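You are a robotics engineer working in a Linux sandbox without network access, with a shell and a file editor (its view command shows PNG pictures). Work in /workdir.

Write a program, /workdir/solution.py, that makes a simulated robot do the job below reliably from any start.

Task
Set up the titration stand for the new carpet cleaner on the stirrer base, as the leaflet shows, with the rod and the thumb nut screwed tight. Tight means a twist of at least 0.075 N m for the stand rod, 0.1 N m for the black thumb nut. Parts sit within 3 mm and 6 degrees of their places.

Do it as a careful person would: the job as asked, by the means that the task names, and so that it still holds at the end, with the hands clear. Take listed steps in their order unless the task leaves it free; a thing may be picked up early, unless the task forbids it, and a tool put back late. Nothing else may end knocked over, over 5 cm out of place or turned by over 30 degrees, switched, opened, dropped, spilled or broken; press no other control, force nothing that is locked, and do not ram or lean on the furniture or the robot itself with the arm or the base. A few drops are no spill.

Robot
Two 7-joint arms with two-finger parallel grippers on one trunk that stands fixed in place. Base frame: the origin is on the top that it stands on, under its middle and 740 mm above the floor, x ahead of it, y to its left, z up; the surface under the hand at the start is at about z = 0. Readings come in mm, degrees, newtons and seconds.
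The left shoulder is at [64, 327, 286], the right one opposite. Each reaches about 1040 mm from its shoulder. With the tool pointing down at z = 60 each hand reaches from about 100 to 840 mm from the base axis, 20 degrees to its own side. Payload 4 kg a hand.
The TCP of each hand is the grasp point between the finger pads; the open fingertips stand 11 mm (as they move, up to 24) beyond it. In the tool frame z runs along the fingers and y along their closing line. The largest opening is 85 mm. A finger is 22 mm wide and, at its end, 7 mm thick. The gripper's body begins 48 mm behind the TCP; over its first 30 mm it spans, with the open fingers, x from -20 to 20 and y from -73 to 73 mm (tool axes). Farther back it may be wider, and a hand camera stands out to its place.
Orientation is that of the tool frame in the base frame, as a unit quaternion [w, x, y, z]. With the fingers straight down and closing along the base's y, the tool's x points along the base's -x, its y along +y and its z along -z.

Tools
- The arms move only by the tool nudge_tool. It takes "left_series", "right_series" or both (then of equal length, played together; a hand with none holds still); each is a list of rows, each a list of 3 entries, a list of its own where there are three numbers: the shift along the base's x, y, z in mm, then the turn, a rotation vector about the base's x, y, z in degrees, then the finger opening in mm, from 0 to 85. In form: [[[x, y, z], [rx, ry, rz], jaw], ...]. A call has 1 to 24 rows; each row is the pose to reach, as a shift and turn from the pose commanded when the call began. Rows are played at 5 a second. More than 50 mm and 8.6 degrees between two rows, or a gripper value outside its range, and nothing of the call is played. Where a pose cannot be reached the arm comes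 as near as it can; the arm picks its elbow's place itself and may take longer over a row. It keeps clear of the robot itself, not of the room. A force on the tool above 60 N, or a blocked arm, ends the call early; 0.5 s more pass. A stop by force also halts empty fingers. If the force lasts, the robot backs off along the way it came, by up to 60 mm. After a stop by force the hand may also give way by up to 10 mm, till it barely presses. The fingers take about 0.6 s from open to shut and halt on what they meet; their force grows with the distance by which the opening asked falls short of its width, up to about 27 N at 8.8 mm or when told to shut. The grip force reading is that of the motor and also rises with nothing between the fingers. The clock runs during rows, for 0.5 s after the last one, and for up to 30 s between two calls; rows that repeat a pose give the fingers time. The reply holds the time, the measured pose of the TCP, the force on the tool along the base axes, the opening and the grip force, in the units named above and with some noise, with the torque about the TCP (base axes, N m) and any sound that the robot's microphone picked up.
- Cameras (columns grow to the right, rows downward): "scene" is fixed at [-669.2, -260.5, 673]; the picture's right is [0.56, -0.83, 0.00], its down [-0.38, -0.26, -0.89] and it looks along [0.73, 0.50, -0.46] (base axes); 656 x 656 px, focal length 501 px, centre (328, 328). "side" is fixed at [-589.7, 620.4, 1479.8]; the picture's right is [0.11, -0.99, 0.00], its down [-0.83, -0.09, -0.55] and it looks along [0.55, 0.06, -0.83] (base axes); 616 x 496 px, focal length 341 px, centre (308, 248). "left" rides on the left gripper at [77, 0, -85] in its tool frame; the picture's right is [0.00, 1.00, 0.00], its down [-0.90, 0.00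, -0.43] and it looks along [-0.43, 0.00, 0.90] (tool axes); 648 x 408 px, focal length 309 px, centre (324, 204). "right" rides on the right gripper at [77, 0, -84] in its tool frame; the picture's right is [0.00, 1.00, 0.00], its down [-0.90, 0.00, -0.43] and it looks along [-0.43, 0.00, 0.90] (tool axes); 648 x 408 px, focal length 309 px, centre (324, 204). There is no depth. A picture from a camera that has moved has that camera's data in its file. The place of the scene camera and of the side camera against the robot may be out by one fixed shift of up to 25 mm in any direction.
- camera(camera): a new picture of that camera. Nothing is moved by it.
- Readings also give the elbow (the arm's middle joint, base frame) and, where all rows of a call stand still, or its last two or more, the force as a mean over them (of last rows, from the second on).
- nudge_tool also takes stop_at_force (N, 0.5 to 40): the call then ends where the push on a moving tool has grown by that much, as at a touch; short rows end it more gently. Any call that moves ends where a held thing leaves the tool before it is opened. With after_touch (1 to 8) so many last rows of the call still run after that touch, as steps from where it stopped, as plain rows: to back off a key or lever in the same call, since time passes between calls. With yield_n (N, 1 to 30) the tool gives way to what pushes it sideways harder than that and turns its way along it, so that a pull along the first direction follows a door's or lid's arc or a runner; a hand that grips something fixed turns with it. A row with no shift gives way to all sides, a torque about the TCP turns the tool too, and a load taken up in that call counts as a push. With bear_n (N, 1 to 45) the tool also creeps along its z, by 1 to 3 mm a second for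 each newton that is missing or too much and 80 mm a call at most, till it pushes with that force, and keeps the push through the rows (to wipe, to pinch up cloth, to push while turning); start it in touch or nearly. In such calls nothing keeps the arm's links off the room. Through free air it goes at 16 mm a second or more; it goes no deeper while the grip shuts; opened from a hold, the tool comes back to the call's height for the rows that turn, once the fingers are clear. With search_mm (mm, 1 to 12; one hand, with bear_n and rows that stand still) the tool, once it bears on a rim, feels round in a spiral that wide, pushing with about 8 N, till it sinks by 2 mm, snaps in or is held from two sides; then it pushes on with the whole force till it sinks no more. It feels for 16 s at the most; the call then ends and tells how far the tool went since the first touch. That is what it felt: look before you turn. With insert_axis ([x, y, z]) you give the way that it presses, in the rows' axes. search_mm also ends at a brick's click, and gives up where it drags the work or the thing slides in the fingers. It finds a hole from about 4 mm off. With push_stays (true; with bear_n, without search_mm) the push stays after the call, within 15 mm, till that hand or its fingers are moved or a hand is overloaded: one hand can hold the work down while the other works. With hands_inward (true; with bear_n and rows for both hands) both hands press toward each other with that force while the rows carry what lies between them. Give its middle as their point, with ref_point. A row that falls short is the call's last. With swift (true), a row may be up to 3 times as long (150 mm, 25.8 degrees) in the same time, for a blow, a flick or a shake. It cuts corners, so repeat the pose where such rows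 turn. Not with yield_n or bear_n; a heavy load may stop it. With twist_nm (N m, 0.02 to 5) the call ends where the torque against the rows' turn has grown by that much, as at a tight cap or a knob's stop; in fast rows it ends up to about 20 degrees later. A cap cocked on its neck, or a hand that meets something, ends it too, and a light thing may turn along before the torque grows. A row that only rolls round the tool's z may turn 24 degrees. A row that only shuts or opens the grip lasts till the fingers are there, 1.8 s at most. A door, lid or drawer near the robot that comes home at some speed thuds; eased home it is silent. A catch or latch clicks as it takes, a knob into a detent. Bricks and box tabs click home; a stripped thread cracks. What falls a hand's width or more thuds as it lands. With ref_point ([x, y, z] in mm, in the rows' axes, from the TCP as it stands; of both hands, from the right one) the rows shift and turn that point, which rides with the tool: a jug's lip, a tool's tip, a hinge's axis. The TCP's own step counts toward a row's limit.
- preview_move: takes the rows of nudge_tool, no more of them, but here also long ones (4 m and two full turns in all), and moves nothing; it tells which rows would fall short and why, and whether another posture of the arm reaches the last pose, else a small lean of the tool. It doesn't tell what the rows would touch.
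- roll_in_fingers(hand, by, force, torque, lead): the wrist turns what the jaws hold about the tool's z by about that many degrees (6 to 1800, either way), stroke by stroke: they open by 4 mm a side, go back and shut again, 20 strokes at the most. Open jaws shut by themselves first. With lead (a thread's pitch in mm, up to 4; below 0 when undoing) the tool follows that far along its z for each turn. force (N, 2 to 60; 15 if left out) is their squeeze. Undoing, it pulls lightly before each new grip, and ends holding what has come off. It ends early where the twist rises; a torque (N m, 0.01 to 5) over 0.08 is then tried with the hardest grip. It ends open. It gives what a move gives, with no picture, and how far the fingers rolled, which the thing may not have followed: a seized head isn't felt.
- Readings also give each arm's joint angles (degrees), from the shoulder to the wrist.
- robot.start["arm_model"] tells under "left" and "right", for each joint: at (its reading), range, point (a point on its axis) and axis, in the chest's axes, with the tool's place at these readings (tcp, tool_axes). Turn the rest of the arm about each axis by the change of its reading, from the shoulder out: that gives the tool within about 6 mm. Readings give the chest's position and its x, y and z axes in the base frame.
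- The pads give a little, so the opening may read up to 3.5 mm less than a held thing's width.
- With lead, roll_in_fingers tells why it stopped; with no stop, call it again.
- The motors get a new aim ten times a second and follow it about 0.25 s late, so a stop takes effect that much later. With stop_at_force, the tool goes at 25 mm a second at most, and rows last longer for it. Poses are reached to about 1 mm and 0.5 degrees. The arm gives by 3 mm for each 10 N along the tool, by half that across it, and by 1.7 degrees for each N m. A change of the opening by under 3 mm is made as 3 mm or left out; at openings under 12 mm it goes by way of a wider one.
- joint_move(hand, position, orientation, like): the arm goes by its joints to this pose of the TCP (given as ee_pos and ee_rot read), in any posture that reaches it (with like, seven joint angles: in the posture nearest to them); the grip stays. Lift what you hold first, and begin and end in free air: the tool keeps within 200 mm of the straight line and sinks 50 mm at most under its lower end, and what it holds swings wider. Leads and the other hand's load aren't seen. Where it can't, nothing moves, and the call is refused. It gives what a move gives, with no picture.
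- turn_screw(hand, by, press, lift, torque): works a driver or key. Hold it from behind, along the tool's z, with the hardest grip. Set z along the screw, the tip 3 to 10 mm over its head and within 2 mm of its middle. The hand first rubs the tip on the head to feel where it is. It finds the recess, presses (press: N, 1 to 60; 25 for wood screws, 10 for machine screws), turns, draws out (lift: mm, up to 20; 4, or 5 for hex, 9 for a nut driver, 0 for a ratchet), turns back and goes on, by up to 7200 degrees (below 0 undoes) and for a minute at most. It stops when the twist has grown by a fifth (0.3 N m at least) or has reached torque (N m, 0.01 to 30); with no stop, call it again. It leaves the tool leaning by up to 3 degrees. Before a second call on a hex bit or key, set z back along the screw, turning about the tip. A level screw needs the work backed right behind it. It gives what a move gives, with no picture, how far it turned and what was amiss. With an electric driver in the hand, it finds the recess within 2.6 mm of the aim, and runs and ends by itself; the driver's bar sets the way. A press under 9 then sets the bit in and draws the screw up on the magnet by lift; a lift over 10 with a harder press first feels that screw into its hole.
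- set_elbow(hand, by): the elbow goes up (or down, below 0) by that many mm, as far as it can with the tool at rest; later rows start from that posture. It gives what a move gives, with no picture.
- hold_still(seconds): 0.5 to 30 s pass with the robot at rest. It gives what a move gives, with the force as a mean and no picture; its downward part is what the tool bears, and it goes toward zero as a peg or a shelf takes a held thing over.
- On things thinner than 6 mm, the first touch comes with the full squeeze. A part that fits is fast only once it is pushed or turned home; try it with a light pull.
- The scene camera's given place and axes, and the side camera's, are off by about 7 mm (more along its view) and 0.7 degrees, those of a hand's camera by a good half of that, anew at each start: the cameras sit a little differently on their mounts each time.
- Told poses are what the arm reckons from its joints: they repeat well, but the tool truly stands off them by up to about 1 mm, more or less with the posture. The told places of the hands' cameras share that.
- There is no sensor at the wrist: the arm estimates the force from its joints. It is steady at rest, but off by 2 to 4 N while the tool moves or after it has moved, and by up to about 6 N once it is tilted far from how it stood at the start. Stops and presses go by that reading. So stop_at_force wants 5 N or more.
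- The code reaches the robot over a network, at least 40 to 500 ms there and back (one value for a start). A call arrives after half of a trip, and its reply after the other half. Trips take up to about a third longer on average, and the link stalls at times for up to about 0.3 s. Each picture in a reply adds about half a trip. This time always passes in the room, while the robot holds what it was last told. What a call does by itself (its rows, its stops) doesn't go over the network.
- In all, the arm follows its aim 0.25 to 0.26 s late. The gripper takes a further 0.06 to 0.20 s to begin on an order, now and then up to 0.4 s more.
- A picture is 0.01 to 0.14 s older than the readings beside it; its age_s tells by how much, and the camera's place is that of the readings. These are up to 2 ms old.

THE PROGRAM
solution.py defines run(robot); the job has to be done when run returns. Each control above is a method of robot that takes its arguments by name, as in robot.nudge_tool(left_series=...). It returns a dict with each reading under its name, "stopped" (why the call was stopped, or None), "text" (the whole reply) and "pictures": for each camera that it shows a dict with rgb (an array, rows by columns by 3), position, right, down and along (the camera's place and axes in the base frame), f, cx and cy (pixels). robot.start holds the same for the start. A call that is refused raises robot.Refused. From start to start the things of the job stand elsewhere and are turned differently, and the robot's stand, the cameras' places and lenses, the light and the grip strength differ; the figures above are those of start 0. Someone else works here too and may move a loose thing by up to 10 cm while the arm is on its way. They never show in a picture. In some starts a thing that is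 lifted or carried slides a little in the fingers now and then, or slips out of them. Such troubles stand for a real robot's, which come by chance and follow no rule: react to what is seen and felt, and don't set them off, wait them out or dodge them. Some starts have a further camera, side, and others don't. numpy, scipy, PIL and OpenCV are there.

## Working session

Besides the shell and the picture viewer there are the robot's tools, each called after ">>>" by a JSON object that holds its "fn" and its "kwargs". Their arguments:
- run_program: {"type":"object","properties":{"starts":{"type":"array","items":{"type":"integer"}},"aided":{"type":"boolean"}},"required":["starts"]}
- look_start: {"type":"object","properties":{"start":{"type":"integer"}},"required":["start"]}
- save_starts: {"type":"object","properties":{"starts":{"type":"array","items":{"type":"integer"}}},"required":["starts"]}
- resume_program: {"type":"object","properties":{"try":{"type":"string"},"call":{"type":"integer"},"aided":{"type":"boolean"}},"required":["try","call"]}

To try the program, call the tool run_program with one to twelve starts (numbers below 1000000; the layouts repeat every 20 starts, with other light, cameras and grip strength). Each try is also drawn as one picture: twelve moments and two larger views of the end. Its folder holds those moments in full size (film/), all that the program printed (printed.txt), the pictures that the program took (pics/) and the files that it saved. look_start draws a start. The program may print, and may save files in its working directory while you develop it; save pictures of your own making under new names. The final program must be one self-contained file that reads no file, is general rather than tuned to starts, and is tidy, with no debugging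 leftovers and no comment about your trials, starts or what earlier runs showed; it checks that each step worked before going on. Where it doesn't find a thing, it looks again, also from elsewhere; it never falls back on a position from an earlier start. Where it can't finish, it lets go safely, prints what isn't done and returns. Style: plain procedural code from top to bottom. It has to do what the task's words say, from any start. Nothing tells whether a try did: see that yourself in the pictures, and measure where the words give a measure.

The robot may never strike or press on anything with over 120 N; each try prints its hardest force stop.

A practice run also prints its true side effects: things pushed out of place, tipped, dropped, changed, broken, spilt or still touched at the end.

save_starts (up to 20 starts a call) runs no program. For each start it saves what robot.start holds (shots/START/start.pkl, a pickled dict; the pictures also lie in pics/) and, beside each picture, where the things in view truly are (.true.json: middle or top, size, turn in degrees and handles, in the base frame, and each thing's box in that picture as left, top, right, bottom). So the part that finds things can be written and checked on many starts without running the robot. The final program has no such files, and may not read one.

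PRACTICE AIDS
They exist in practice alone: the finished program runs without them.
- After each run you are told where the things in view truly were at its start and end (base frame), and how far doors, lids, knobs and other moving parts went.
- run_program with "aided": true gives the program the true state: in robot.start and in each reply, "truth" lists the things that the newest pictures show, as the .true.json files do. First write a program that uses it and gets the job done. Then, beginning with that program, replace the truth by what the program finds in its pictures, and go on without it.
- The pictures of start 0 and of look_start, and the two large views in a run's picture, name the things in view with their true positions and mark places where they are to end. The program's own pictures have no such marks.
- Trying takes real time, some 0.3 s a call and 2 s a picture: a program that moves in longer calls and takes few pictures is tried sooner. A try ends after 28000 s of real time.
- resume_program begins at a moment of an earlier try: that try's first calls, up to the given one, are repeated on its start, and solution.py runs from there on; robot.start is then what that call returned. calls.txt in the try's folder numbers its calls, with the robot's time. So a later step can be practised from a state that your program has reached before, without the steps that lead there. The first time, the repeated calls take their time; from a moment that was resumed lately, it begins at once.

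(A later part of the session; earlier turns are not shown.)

View /workdir/dev/m.png

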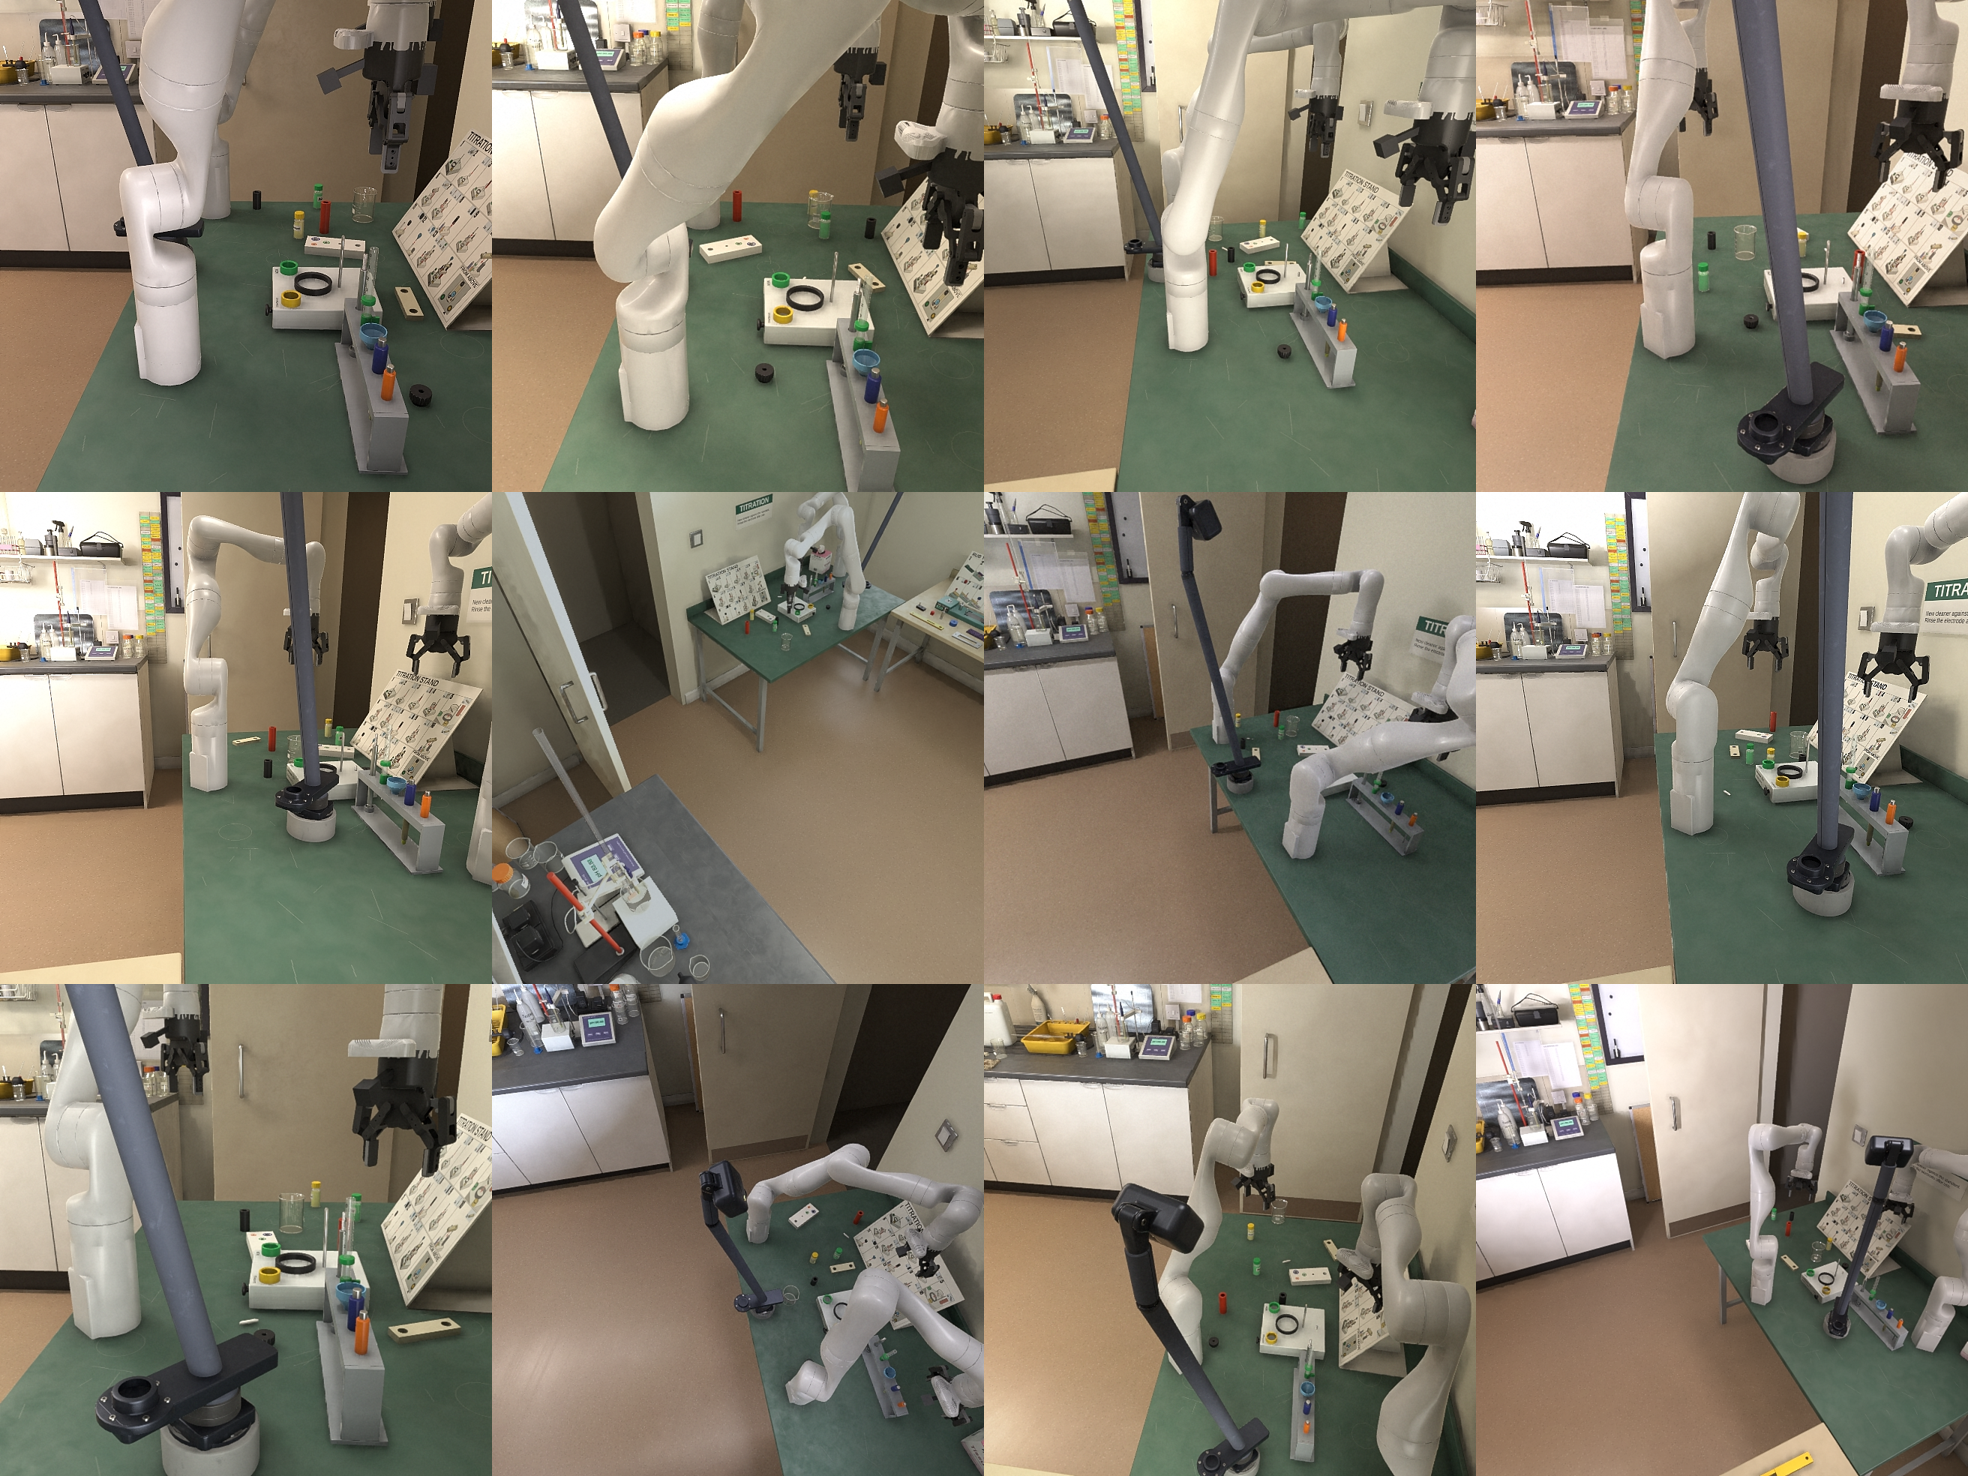

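```bash
cd /workdir; cat > solution.py <<'E'
import numpy as np, cv2, time
from scipy.spatial.transform import Rotation as Rot
def pose(r,h):
    q=r[h+'_ee_rot']; return np.array(r[h+'_ee_pos']),Rot.from_quat([q[1],q[2],q[3],q[0]])
def run(robot):
    st={'r':robot.start}
    def go(h,p,R,jaw=85):
        p0,R0=pose(st['r'],h)
        d=np.array(p)-p0; rv=np.degrees((R*R0.inv()).as_rotvec())
        n=int(max(1,np.ceil(np.linalg.norm(d)/45),np.ceil(np.linalg.norm(rv)/8)))
        rows=[[list(d*(i+1)/n),list(rv*(i+1)/n),jaw] for i in range(n)]
        t=time.time()
        st['r']=robot.nudge_tool(**{h+'_series':rows})
        print(time.time()-t, st['r'].keys(), st['r']['pictures'].keys())
        print(st['r']['text'][:400])
    D=Rot.from_quat([0,1,0,0])
    R=Rot.from_rotvec([0,-np.radians(36),0])*D
    n=np.array([-0.89,0,0.45]); up=np.array([0.45,0,0.89])
    c=np.array([588,75,133.])
    k=0
    for dist,u,v in [(260,0,0),(165,-120,70),(165,0,70),(165,120,70),(165,120,0),(165,0,0),(165,-120,0),(165,-120,-65),(165,0,-65),(165,120,-65)]:
        cam=c+n*dist+np.array([0,-u,0])+up*v
        p=cam-R.apply([77,0,-85])
        go('left',p,R)
        r=robot.camera(camera='left')
        im=r['pictures']['left']['rgb']
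        cv2.imwrite(f'leaf{k}.png',im[::-1,::-1,::-1]); k+=1
E
```

```text
(no output)
```

>>> {"fn": "run_program", "kwargs": {"starts": [2]}}

```text
start 2: the program ran to its end; ended at 19 s after 20 calls; force stops 0; side effects: none; picture: runs/002_start2/film.png
truly, at the start (base frame, mm): titration beaker middle [365.0, 334.0, 41.0], turned 12.0 degrees; large stir bar middle [305.0, 44.0, 4.0], turned -113.0 degrees; long red spacer middle [151.0, 350.0, 41.0], turned -112.0 degrees; short black spacer middle [487.0, 271.0, 25.0], turned 32.0 degrees; electrode head middle [143.0, 167.0, 10.0], turned 117.0 degrees; plug-head pH electrode middle [355.0, -395.0, 77.0], turned -90.0 degrees; temperature probe middle [355.0, -445.0, 78.0], turned -90.0 degrees; short burette middle [359.0, -295.0, 140.0], turned -90.0 degrees; burette arm middle [442.0, 61.0, 6.0], turned -159.0 degrees; burette funnel middle [355.0, -345.0, 98.0], turned -90.0 degrees; green cleaner vial middle [373.0, 264.0, 33.0], turned 178.0 degrees; yellow cleaner vial middle [355.0, 405.0, 33.0], turned 38.0 degrees; stand rod middle [355.0, -245.0, 98.0], turned -90.0 degrees; black thumb nut middle [220.0, -259.0, 10.0], turned 174.0 degrees; leaflet middle [616.0, 75.0, 133.0], turned -90.0 degrees; titration stirrer base middle [308.0, -95.0, 75.0], turned -90.0 degrees
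truly, at the end (base frame, mm): titration beaker middle [365.0, 334.0, 41.0], turned 12.0 degrees; long red spacer middle [151.0, 350.0, 41.0], turned -112.0 degrees; short black spacer middle [487.0, 271.0, 25.0], turned 32.0 degrees; electrode head middle [143.0, 167.0, 10.0], turned 117.0 degrees; plug-head pH electrode middle [355.0, -395.0, 77.0], turned -90.0 degrees; temperature probe middle [355.0, -445.0, 78.0], turned -90.0 degrees; short burette middle [359.0, -295.0, 140.0], turned -90.0 degrees; burette arm middle [442.0, 61.0, 6.0], turned -159.0 degrees; burette funnel middle [355.0, -345.0, 98.0], turned -90.0 degrees; green cleaner vial middle [373.0, 264.0, 33.0], turned 178.0 degrees; yellow cleaner vial middle [355.0, 405.0, 33.0], turned 38.0 degrees; stand rod middle [355.0, -245.0, 98.0], turned -90.0 degrees; black thumb nut middle [220.0, -259.0, 10.0], turned 174.0 degrees; leaflet middle [616.0, 75.0, 133.0], turned -90.0 degrees; titration stirrer base middle [308.0, -95.0, 75.0], turned -90.0 degrees; tissue box middle [615.0, -635.0, 85.0], turned -78.0 degrees
truly, parts that move: light switch rocker turns from -7 (shut) to 7 (open) degrees: 7 at the start, 7 to 7 on the way, 7 at the end
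', 'time_s', 'left_ee_pos', 'left_ee_rot', 'left_ft_force', 'left_ft_torque', 'left_opening', 'left_grasp_force', 'left_joint angles', 'left_elbow', 'right_ee_pos', 'right_ee_rot', 'right_ft_force', 'right_ft_torque', 'right_opening', 'right_grasp_force', 'right_joint angles', 'right_elbow', "left joints allow a turn about the tool's z of", 'chest position', 'chest axes', 'pictures']) dict_keys([])
time_s: 15.2
left_ee_pos: [524.9, 194.7, 126.0]
left_ee_rot: [0.307, -0.001, 0.952, 0.0]
left_ft_force: [-0.6, 1.6, -3.0]
left_ft_torque: [-0.13, -0.35, -0.1]
left_opening: 85.2
left_grasp_force: 0.0
left_joint angles: [61.2, 32.9, 49.3, 130.7, 51.8, -13.1, 101.2]
left_elbow: [179.0, 130.0, 637.0]
right_ee_pos: [434.0, -328.1, 271.8]
right_ee_rot: [0.001, -0.001, 1.0, 0.0]
right_ft_force: [-0.1, 0
0.8971092700958252 dict_keys(['stopped', 'text', 'time_s', 'left_ee_pos', 'left_ee_rot', 'left_ft_force', 'left_ft_torque', 'left_opening', 'left_grasp_force', 'left_joint angles', 'left_elbow', 'right_ee_pos', 'right_ee_rot', 'right_ft_force', 'right_ft_torque', 'right_opening', 'right_grasp_force', 'right_joint angles', 'right_elbow', "left joints allow a turn about the tool's z of", 'chest position', 'chest axes', 'pictures']) dict_keys([])
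time_s: 16.8
left_ee_pos: [524.4, 75.8, 125.1]
left_ee_rot: [0.306, 0.001, 0.952, 0.001]
left_ft_force: [-0.5, 2.2, -0.4]
left_ft_torque: [-0.17, 0.05, -0.22]
left_opening: 85.2
left_grasp_force: 0.1
left_joint angles: [65.9, 34.3, 33.9, 118.4, 47.4, 6.1, 92.5]
left_elbow: [164.0, 114.0, 632.0]
right_ee_pos: [434.0, -328.0, 271.8]
right_ee_rot: [0.001, -0.001, 1.0, 0.0]
right_ft_force: [-0.2, 0.0,
1.057563304901123 dict_keys(['stopped', 'text', 'time_s', 'left_ee_pos', 'left_ee_rot', 'left_ft_force', 'left_ft_torque', 'left_opening', 'left_grasp_force', 'left_joint angles', 'left_elbow', 'right_ee_pos', 'right_ee_rot', 'right_ft_force', 'right_ft_torque', 'right_opening', 'right_grasp_force', 'right_joint angles', 'right_elbow', "left joints allow a turn about the tool's z of", 'chest position', 'chest axes', 'pictures']) dict_keys([])
time_s: 18.6
left_ee_pos: [524.3, -45.5, 126.4]
left_ee_rot: [0.311, 0.002, 0.951, 0.0]
left_ft_force: [-1.2, 3.8, -0.7]
left_ft_torque: [-0.4, -0.16, -0.32]
left_opening: 85.2
left_grasp_force: 0.1
left_joint angles: [66.7, 39.7, 20.9, 101.0, 40.6, 23.3, 92.1]
left_elbow: [173.2, 84.0, 608.0]
right_ee_pos: [434.0, -328.2, 271.8]
right_ee_rot: [0.001, -0.001, 1.0, 0.0]
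right_ft_force: [-0.2, 0.0,
```

```bash
cd /workdir; ls runs/002_start2 runs/002_start2/*/; cat runs/002_start2/calls.txt | head; python3 - <<'E'
from PIL import Image
W=Image.new('RGB',(3*648,3*408))
for i,k in enumerate([1,2,3,6,5,4,7,8,9]):
    W.paste(Image.open(f'runs/002_start2/leaf{k}.png'),((i%3)*648,(i//3)*408))
W.save('dev/m.png')
E
```

```text
runs/002_start2:
calls.txt
film
film.png
leaf0.png
leaf1.png
leaf2.png
leaf3.png
leaf4.png
leaf5.png
leaf6.png
leaf7.png
leaf8.png
leaf9.png
pics
printed.txt
solution.py

runs/002_start2/film/:
00_0s.png
01_0s.png
02_5s.png
03_5s.png
04_5s.png
05_12s.png
06_12s.png
07_17s.png
08_17s.png
09_17s.png
10_19s.png
11_19s.png

runs/002_start2/pics/:
000_left.json
000_left.png
000_right.json
000_right.png
000_scene.json
000_scene.png
000_side.json
000_side.png
002_left.json
002_left.png
004_left.json
004_left.png
007_left.json
007_left.png
009_left.json
009_left.png
011_left.json
011_left.png
014_left.json
014_left.png
016_left.json
016_left.png
018_left.json
018_left.png
021_left.json
021_left.png
023_left.json
023_left.png
1 1.8 s nudge_tool
2 2.0 s camera
3 3.9 s nudge_tool
4 4.1 s camera
5 5.5 s nudge_tool
6 5.7 s camera
7 7.8 s nudge_tool
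8 8.0 s camera
9 9.9 s nudge_tool
10 10.1 s camera
```

View /workdir/dev/m.png

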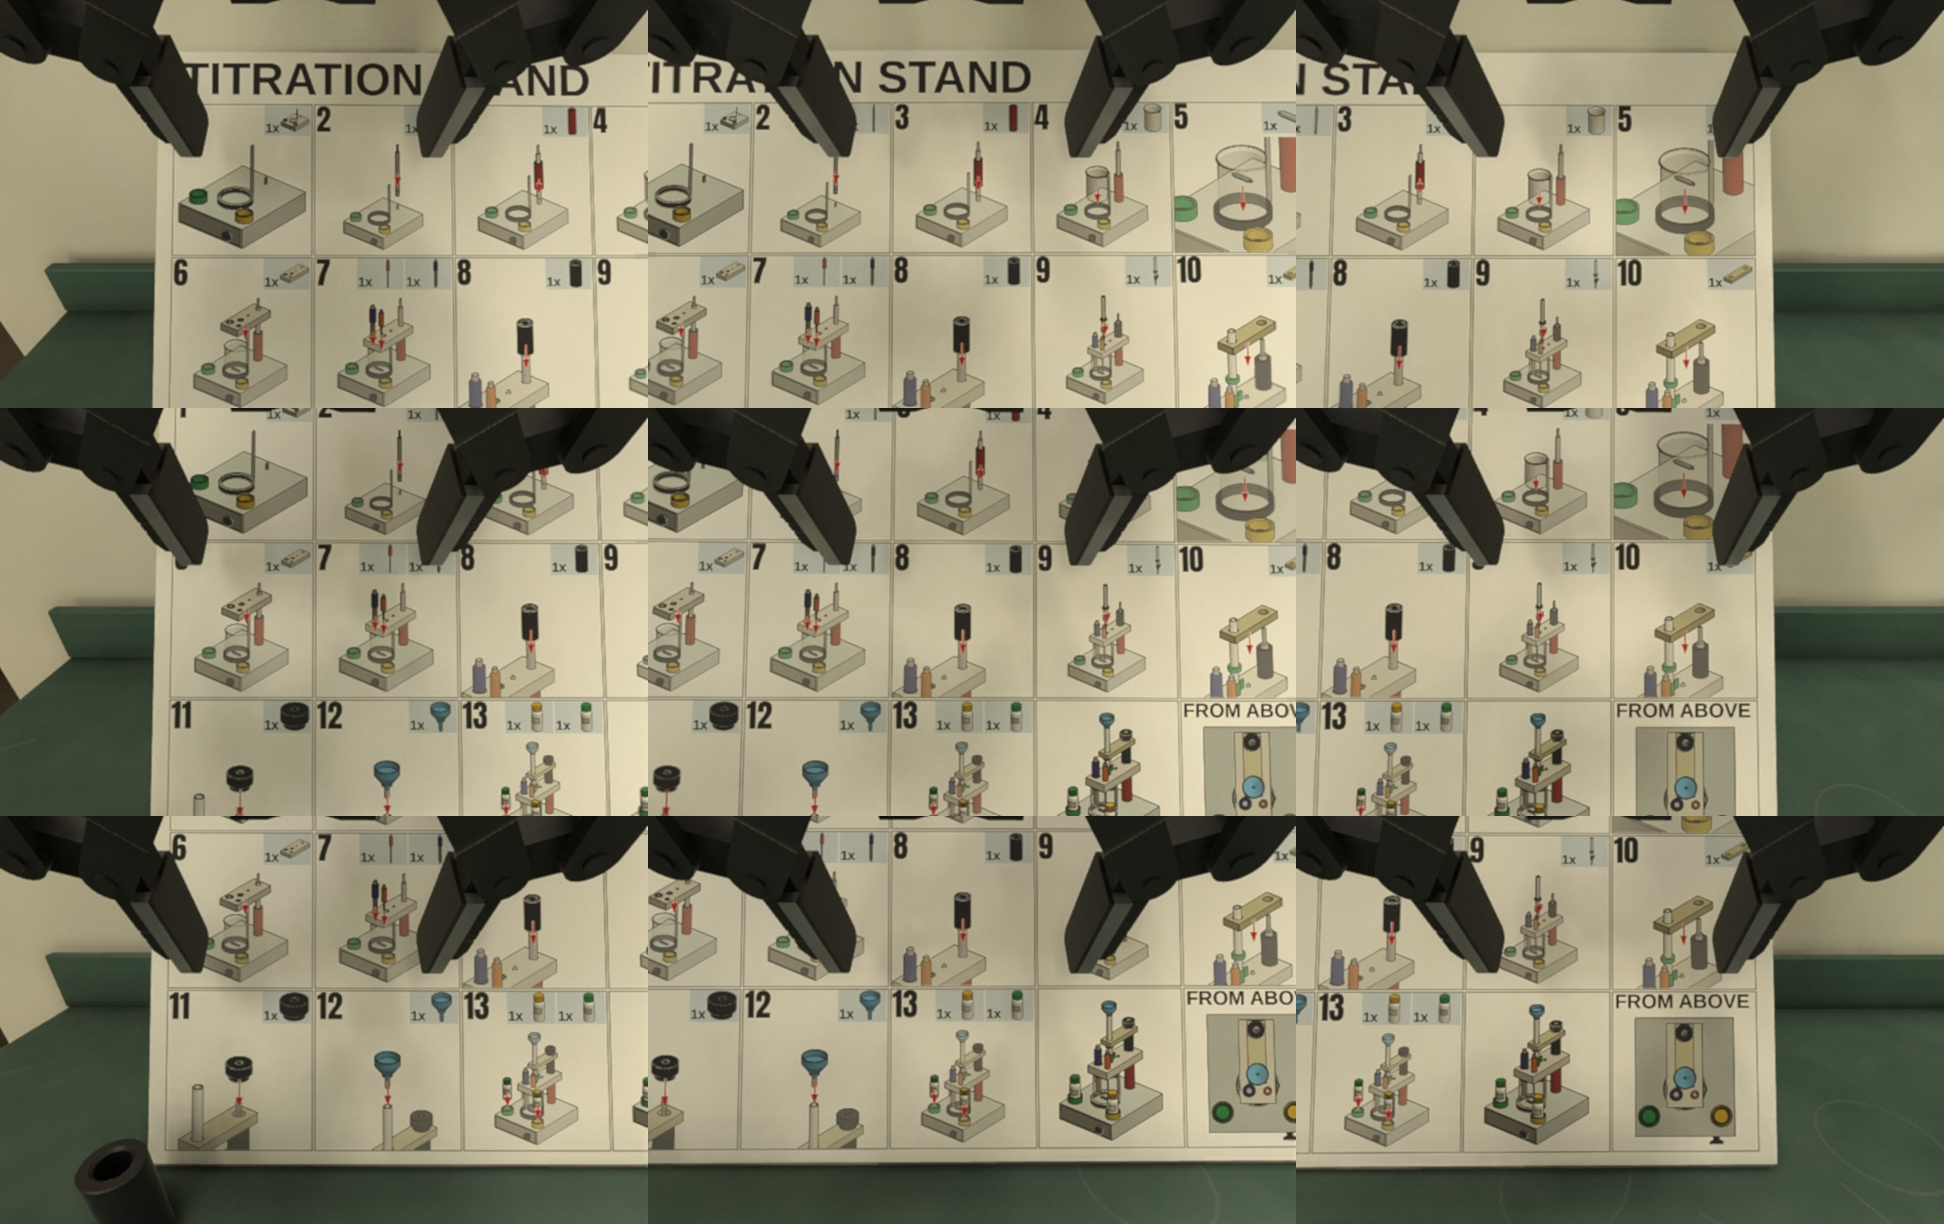

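```bash
cd /workdir; python3 - <<'E'
from PIL import Image
W=Image.new('RGB',(1800,1280))
def c(k,box,pos,s=4):
    im=Image.open(f'runs/002_start2/leaf{k}.png').crop(box); W.paste(im.resize((im.width*s,im.height*s),Image.LANCZOS),pos)
c(9,(170,175,470,335),(0,0))
c(1,(170,100,320,260),(1200,0))
c(6,(170,130,470,290),(0,640))
c(4,(170,130,320,290),(1200,640))
W.save('dev/m.png')
E
cat > solution.py <<'E'
import numpy as np, cv2, time
from scipy.spatial.transform import Rotation as Rot
def pose(r,h):
    q=r[h+'_ee_rot']; return np.array(r[h+'_ee_pos']),Rot.from_quat([q[1],q[2],q[3],q[0]])
def run(robot):
    st={'r':robot.start,'k':0}
    def go(h,p,R,jaw=85):
        p0,R0=pose(st['r'],h)
        d=np.array(p)-p0; rv=np.degrees((R*R0.inv()).as_rotvec())
        n=int(max(1,np.ceil(np.linalg.norm(d)/45),np.ceil(np.linalg.norm(rv)/8)))
        rows=[[list(d*(i+1)/n),list(rv*(i+1)/n),jaw] for i in range(n)]
        st['r']=robot.nudge_tool(**{h+'_series':rows})
        if st['r']['stopped']: print(st['r']['text'])
    D=Rot.from_quat([0,1,0,0])
    def look(h,tgt,dist,elev,az=0):
        R=Rot.from_euler('z',az,degrees=True)*Rot.from_rotvec([0,-np.radians(90-elev-25.5),0])*D
        a=R.apply([-0.43,0,0.903])
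        cam=np.array(tgt)-a*dist
        p=cam-R.apply([77,0,-85])
        go(h,p,R)
        r=robot.camera(camera=h)
        print(st['k'],p.round(),r[h+'_ee_pos'])
        cv2.imwrite(f"v{st['k']}.png",r['pictures'][h]['rgb'][::-1,::-1,::-1]); st['k']+=1
    go('left',[369,250,330],D)
    look('right',[330,-95,60],260,90)
    look('right',[330,-95,80],230,55)
    look('right',[370,-270,160],220,80)
    look('right',[370,-400,130],220,80)
    go('right',[250,-400,300],D)
    look('right',[355,-400,110],190,45)
    look('right',[355,-270,140],190,45)
    look('right',[230,-259,10],160,80)
    go('right',[300,-330,330],D)
    look('left',[160,167,20],170,85)
    look('left',[450,61,12],170,85)
    look('left',[385,334,40],220,60)
    look('left',[320,44,5],160,75)
    go('left',[300,250,300],D)
    print(st['r']['text'])
E
```

```text
(no output)
```

View /workdir/dev/m.png

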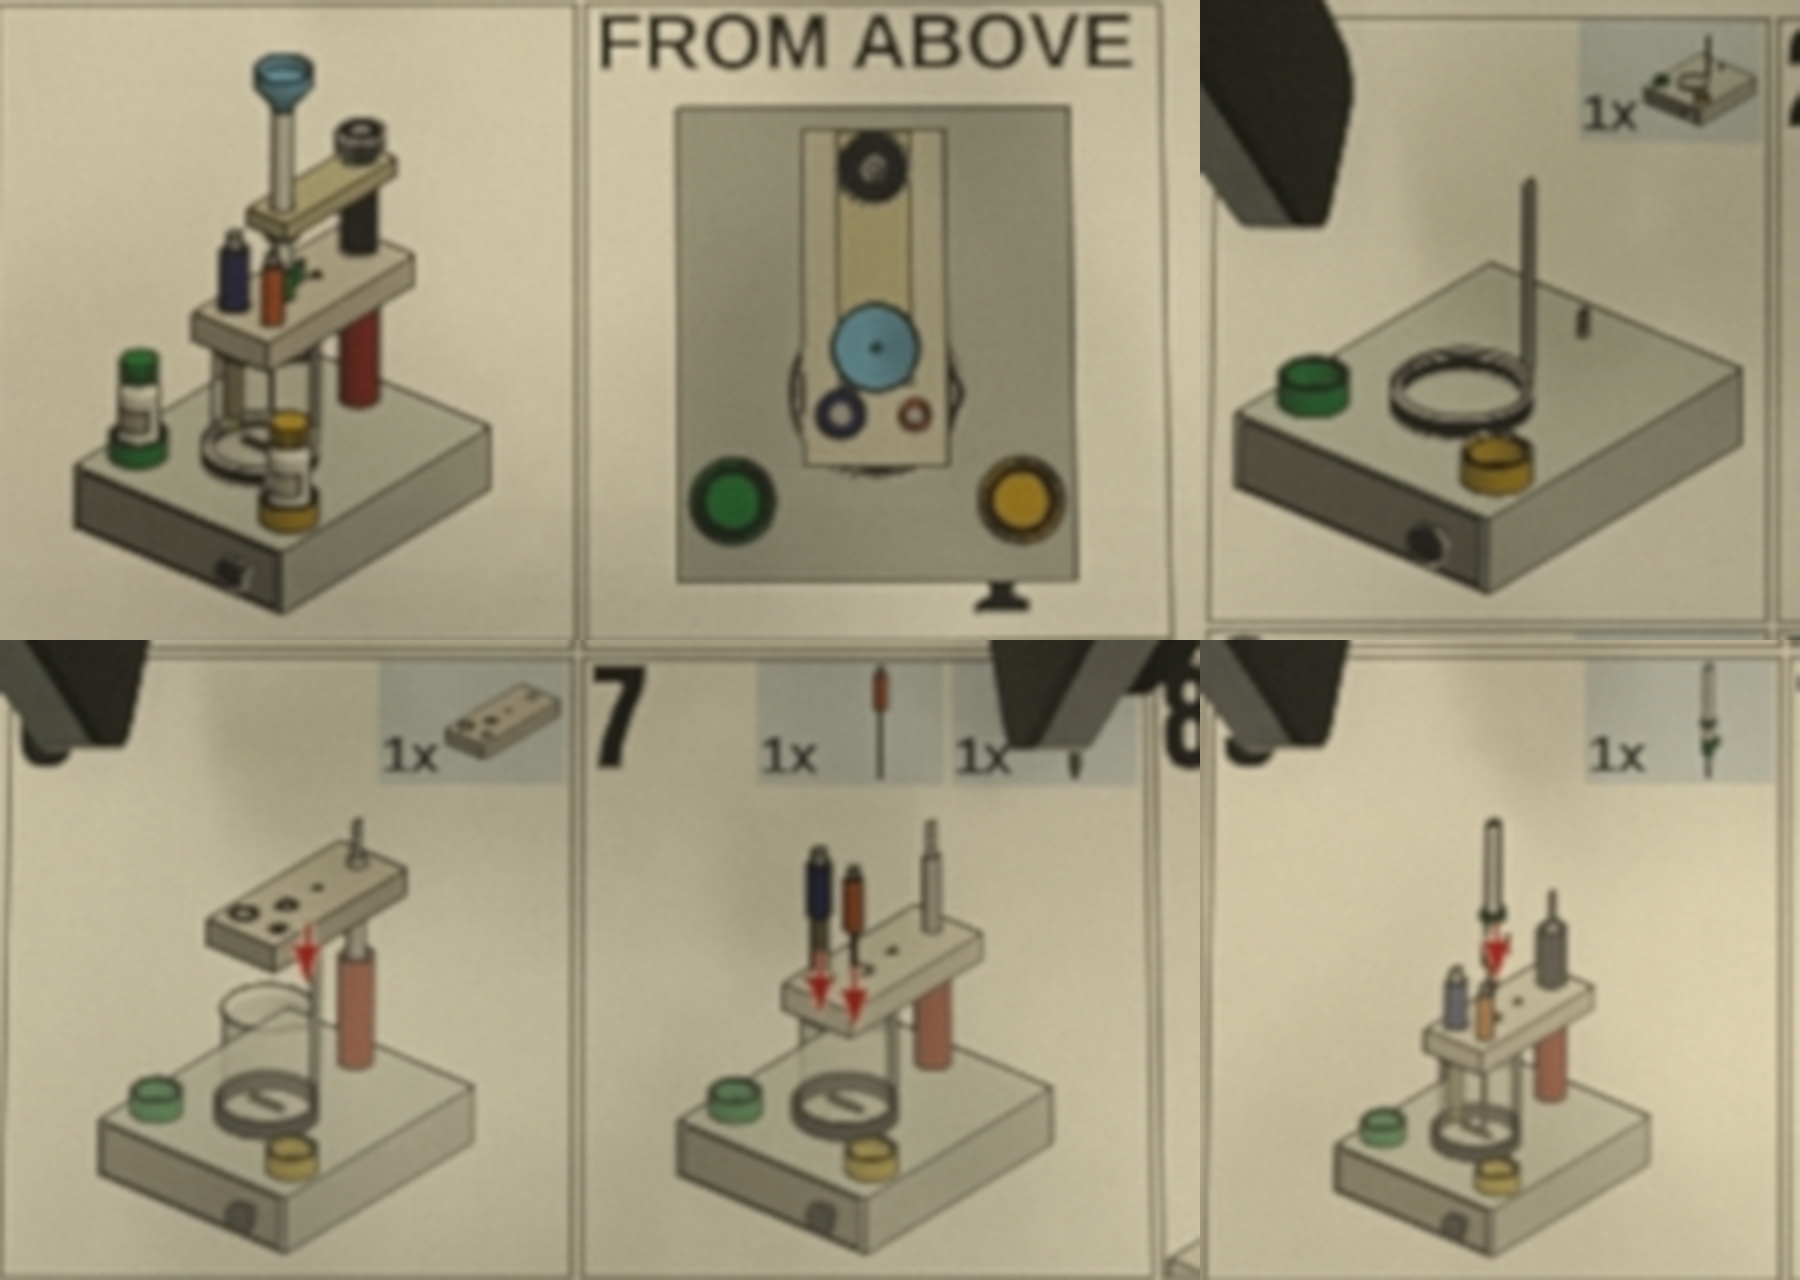

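>>> {"fn": "run_program", "kwargs": {"starts": [2]}}

```text
start 2: the program crashed; ended at 5 s after 3 calls; force stops 0; side effects: none; picture: runs/003_start2/film.png
truly, at the start (base frame, mm): titration beaker middle [365.0, 334.0, 41.0], turned 12.0 degrees; large stir bar middle [305.0, 44.0, 4.0], turned -113.0 degrees; long red spacer middle [151.0, 350.0, 41.0], turned -112.0 degrees; short black spacer middle [487.0, 271.0, 25.0], turned 32.0 degrees; electrode head middle [143.0, 167.0, 10.0], turned 117.0 degrees; plug-head pH electrode middle [355.0, -395.0, 77.0], turned -90.0 degrees; temperature probe middle [355.0, -445.0, 78.0], turned -90.0 degrees; short burette middle [359.0, -295.0, 140.0], turned -90.0 degrees; burette arm middle [442.0, 61.0, 6.0], turned -159.0 degrees; burette funnel middle [355.0, -345.0, 98.0], turned -90.0 degrees; green cleaner vial middle [373.0, 264.0, 33.0], turned 178.0 degrees; yellow cleaner vial middle [355.0, 405.0, 33.0], turned 38.0 degrees; stand rod middle [355.0, -245.0, 98.0], turned -90.0 degrees; black thumb nut middle [220.0, -259.0, 10.0], turned 174.0 degrees; leaflet middle [616.0, 75.0, 133.0], turned -90.0 degrees; titration stirrer base middle [308.0, -95.0, 75.0], turned -90.0 degrees
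truly, at the end (base frame, mm): titration beaker middle [365.0, 334.0, 41.0], turned 12.0 degrees; large stir bar middle [305.0, 44.0, 4.0], turned -113.0 degrees; short black spacer middle [487.0, 271.0, 25.0], turned 32.0 degrees; electrode head middle [143.0, 167.0, 10.0], turned 117.0 degrees; plug-head pH electrode middle [355.0, -395.0, 77.0], turned -90.0 degrees; temperature probe middle [355.0, -445.0, 78.0], turned -90.0 degrees; short burette middle [359.0, -295.0, 140.0], turned -90.0 degrees; burette arm middle [442.0, 61.0, 6.0], turned -159.0 degrees; burette funnel middle [355.0, -345.0, 98.0], turned -90.0 degrees; green cleaner vial middle [373.0, 264.0, 33.0], turned 178.0 degrees; yellow cleaner vial middle [355.0, 405.0, 33.0], turned 38.0 degrees; stand rod middle [355.0, -245.0, 98.0], turned -90.0 degrees; black thumb nut middle [220.0, -259.0, 10.0], turned 174.0 degrees; titration stirrer base middle [308.0, -95.0, 75.0], turned -90.0 degrees; leaflet middle [616.0, 75.0, 133.0], turned -90.0 degrees; light switch rocker middle [735.0, 350.0, 453.0], turned to 7.0 degrees (shut -7.0, open 7.0)
truly, parts that move: light switch rocker turns from -7 (shut) to 7 (open) degrees: 7 at the start, 7 to 7 on the way, 7 at the end
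Traceback (most recent call last):
  File "solution.py", line 25, in run
    look('right',[330,-95,60],260,90)
    ~~~~^^^^^^^^^^^^^^^^^^^^^^^^^^^^^
  File "solution.py", line 22, in look
    print(st['k'],p.round(),r[h+'_ee_pos'])
                            ~^^^^^^^^^^^^^
KeyError: 'right_ee_pos'
```

```bash
cd /workdir; sed -i "s/print(st\['k'\],p.round(),r\[h+'_ee_pos'\])/print(st['k'],p.round(),st['r'][h+'_ee_pos'])/" solution.py
```

```text
(no output)
```

>>> {"fn": "run_program", "kwargs": {"starts": [2]}}

```text
start 2: the program ran to its end; ended at 33 s after 26 calls; force stops 0; side effects: none; picture: runs/004_start2/film.png
truly, at the start (base frame, mm): titration beaker middle [365.0, 334.0, 41.0], turned 12.0 degrees; large stir bar middle [305.0, 44.0, 4.0], turned -113.0 degrees; long red spacer middle [151.0, 350.0, 41.0], turned -112.0 degrees; short black spacer middle [487.0, 271.0, 25.0], turned 32.0 degrees; electrode head middle [143.0, 167.0, 10.0], turned 117.0 degrees; plug-head pH electrode middle [355.0, -395.0, 77.0], turned -90.0 degrees; temperature probe middle [355.0, -445.0, 78.0], turned -90.0 degrees; short burette middle [359.0, -295.0, 140.0], turned -90.0 degrees; burette arm middle [442.0, 61.0, 6.0], turned -159.0 degrees; burette funnel middle [355.0, -345.0, 98.0], turned -90.0 degrees; green cleaner vial middle [373.0, 264.0, 33.0], turned 178.0 degrees; yellow cleaner vial middle [355.0, 405.0, 33.0], turned 38.0 degrees; stand rod middle [355.0, -245.0, 98.0], turned -90.0 degrees; black thumb nut middle [220.0, -259.0, 10.0], turned 174.0 degrees; leaflet middle [616.0, 75.0, 133.0], turned -90.0 degrees; titration stirrer base middle [308.0, -95.0, 75.0], turned -90.0 degrees
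truly, at the end (base frame, mm): titration beaker middle [365.0, 334.0, 41.0], turned 12.0 degrees; large stir bar middle [305.0, 44.0, 4.0], turned -113.0 degrees; long red spacer middle [151.0, 350.0, 41.0], turned -112.0 degrees; short black spacer middle [487.0, 271.0, 25.0], turned 32.0 degrees; electrode head middle [143.0, 167.0, 10.0], turned 117.0 degrees; plug-head pH electrode middle [355.0, -395.0, 77.0], turned -90.0 degrees; temperature probe middle [355.0, -445.0, 78.0], turned -90.0 degrees; short burette middle [359.0, -295.0, 140.0], turned -90.0 degrees; burette arm middle [442.0, 61.0, 6.0], turned -159.0 degrees; burette funnel middle [355.0, -345.0, 98.0], turned -90.0 degrees; green cleaner vial middle [373.0, 264.0, 33.0], turned 178.0 degrees; yellow cleaner vial middle [355.0, 405.0, 33.0], turned 38.0 degrees; stand rod middle [355.0, -245.0, 98.0], turned -90.0 degrees; black thumb nut middle [220.0, -259.0, 10.0], turned 174.0 degrees; titration stirrer base middle [308.0, -95.0, 75.0], turned -90.0 degrees; leaflet middle [616.0, 75.0, 133.0], turned -90.0 degrees
truly, parts that move: light switch rocker turns from -7 (shut) to 7 (open) degrees: 7 at the start, 7 to 7 on the way, 7 at the end
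0 [363. -95. 210.] [363.2, -95.8, 210.6]
1 [288. -95. 197.] [288.4, -93.8, 196.4]
2 [ 383. -270.  274.] [383.1, -270.1, 274.2]
3 [ 383. -400.  244.] [383.6, -400.3, 244.1]
4 [ 322. -400.  190.] [321.2, -399.8, 190.0]
5 [ 322. -270.  220.] [322.3, -269.8, 220.1]
6 [ 254. -259.   65.] [253.0, -259.4, 64.6]
7 [188. 167.  83.] [187.6, 167.3, 83.0]
8 [478.  61.  75.] [478.6, 61.4, 74.7]
9 [359. 334. 152.] [357.8, 333.5, 152.7]
10 [339.  44.  62.] [338.6, 43.2, 60.9]
time_s: 32.8
left_ee_pos: [300.1, 250.9, 300.4]
left_ee_rot: [0.002, 0.001, 1.0, -0.005]
left_ft_force: [-1.1, 0.9, -0.9]
left_ft_torque: [-0.13, -0.3, -0.06]
left_opening: 85.2
left_grasp_force: 0.1
left_joint angles: [-0.3, -6.6, -15.4, 113.6, -2.4, 72.4, 165.9]
left_elbow: [10.2, 335.0, 704.2]
right_ee_pos: [300.7, -329.8, 330.2]
right_ee_rot: [0.0, -0.003, 1.0, 0.0]
right_ft_force: [0.7, -1.3, -1.4]
right_ft_torque: [0.29, 0.14, 0.01]
right_opening: 85.2
right_grasp_force: 0.1
right_joint angles: [-78.0, 35.6, -121.2, 109.2, 29.8, 90.9, 132.1]
right_elbow: [95.1, -568.1, 631.2]
left joints allow a turn about the tool's z of: [10.0, -360.0]
chest position: [-0.0, -0.1, 285.7]
chest axes: [[1.0, 0.0001, 0.0], [-0.0001, 1.0, 0.0], [0.0, 0.0, 1.0]]
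```

```bash
cd /workdir; python3 - <<'E'
from PIL import Image
W=Image.new('RGB',(3*648,4*408))
for i in range(11):
    W.paste(Image.open(f'runs/004_start2/v{i}.png'),((i%3)*648,(i//3)*408))
W.save('dev/m.png')
E
```

```text
(no output)
```

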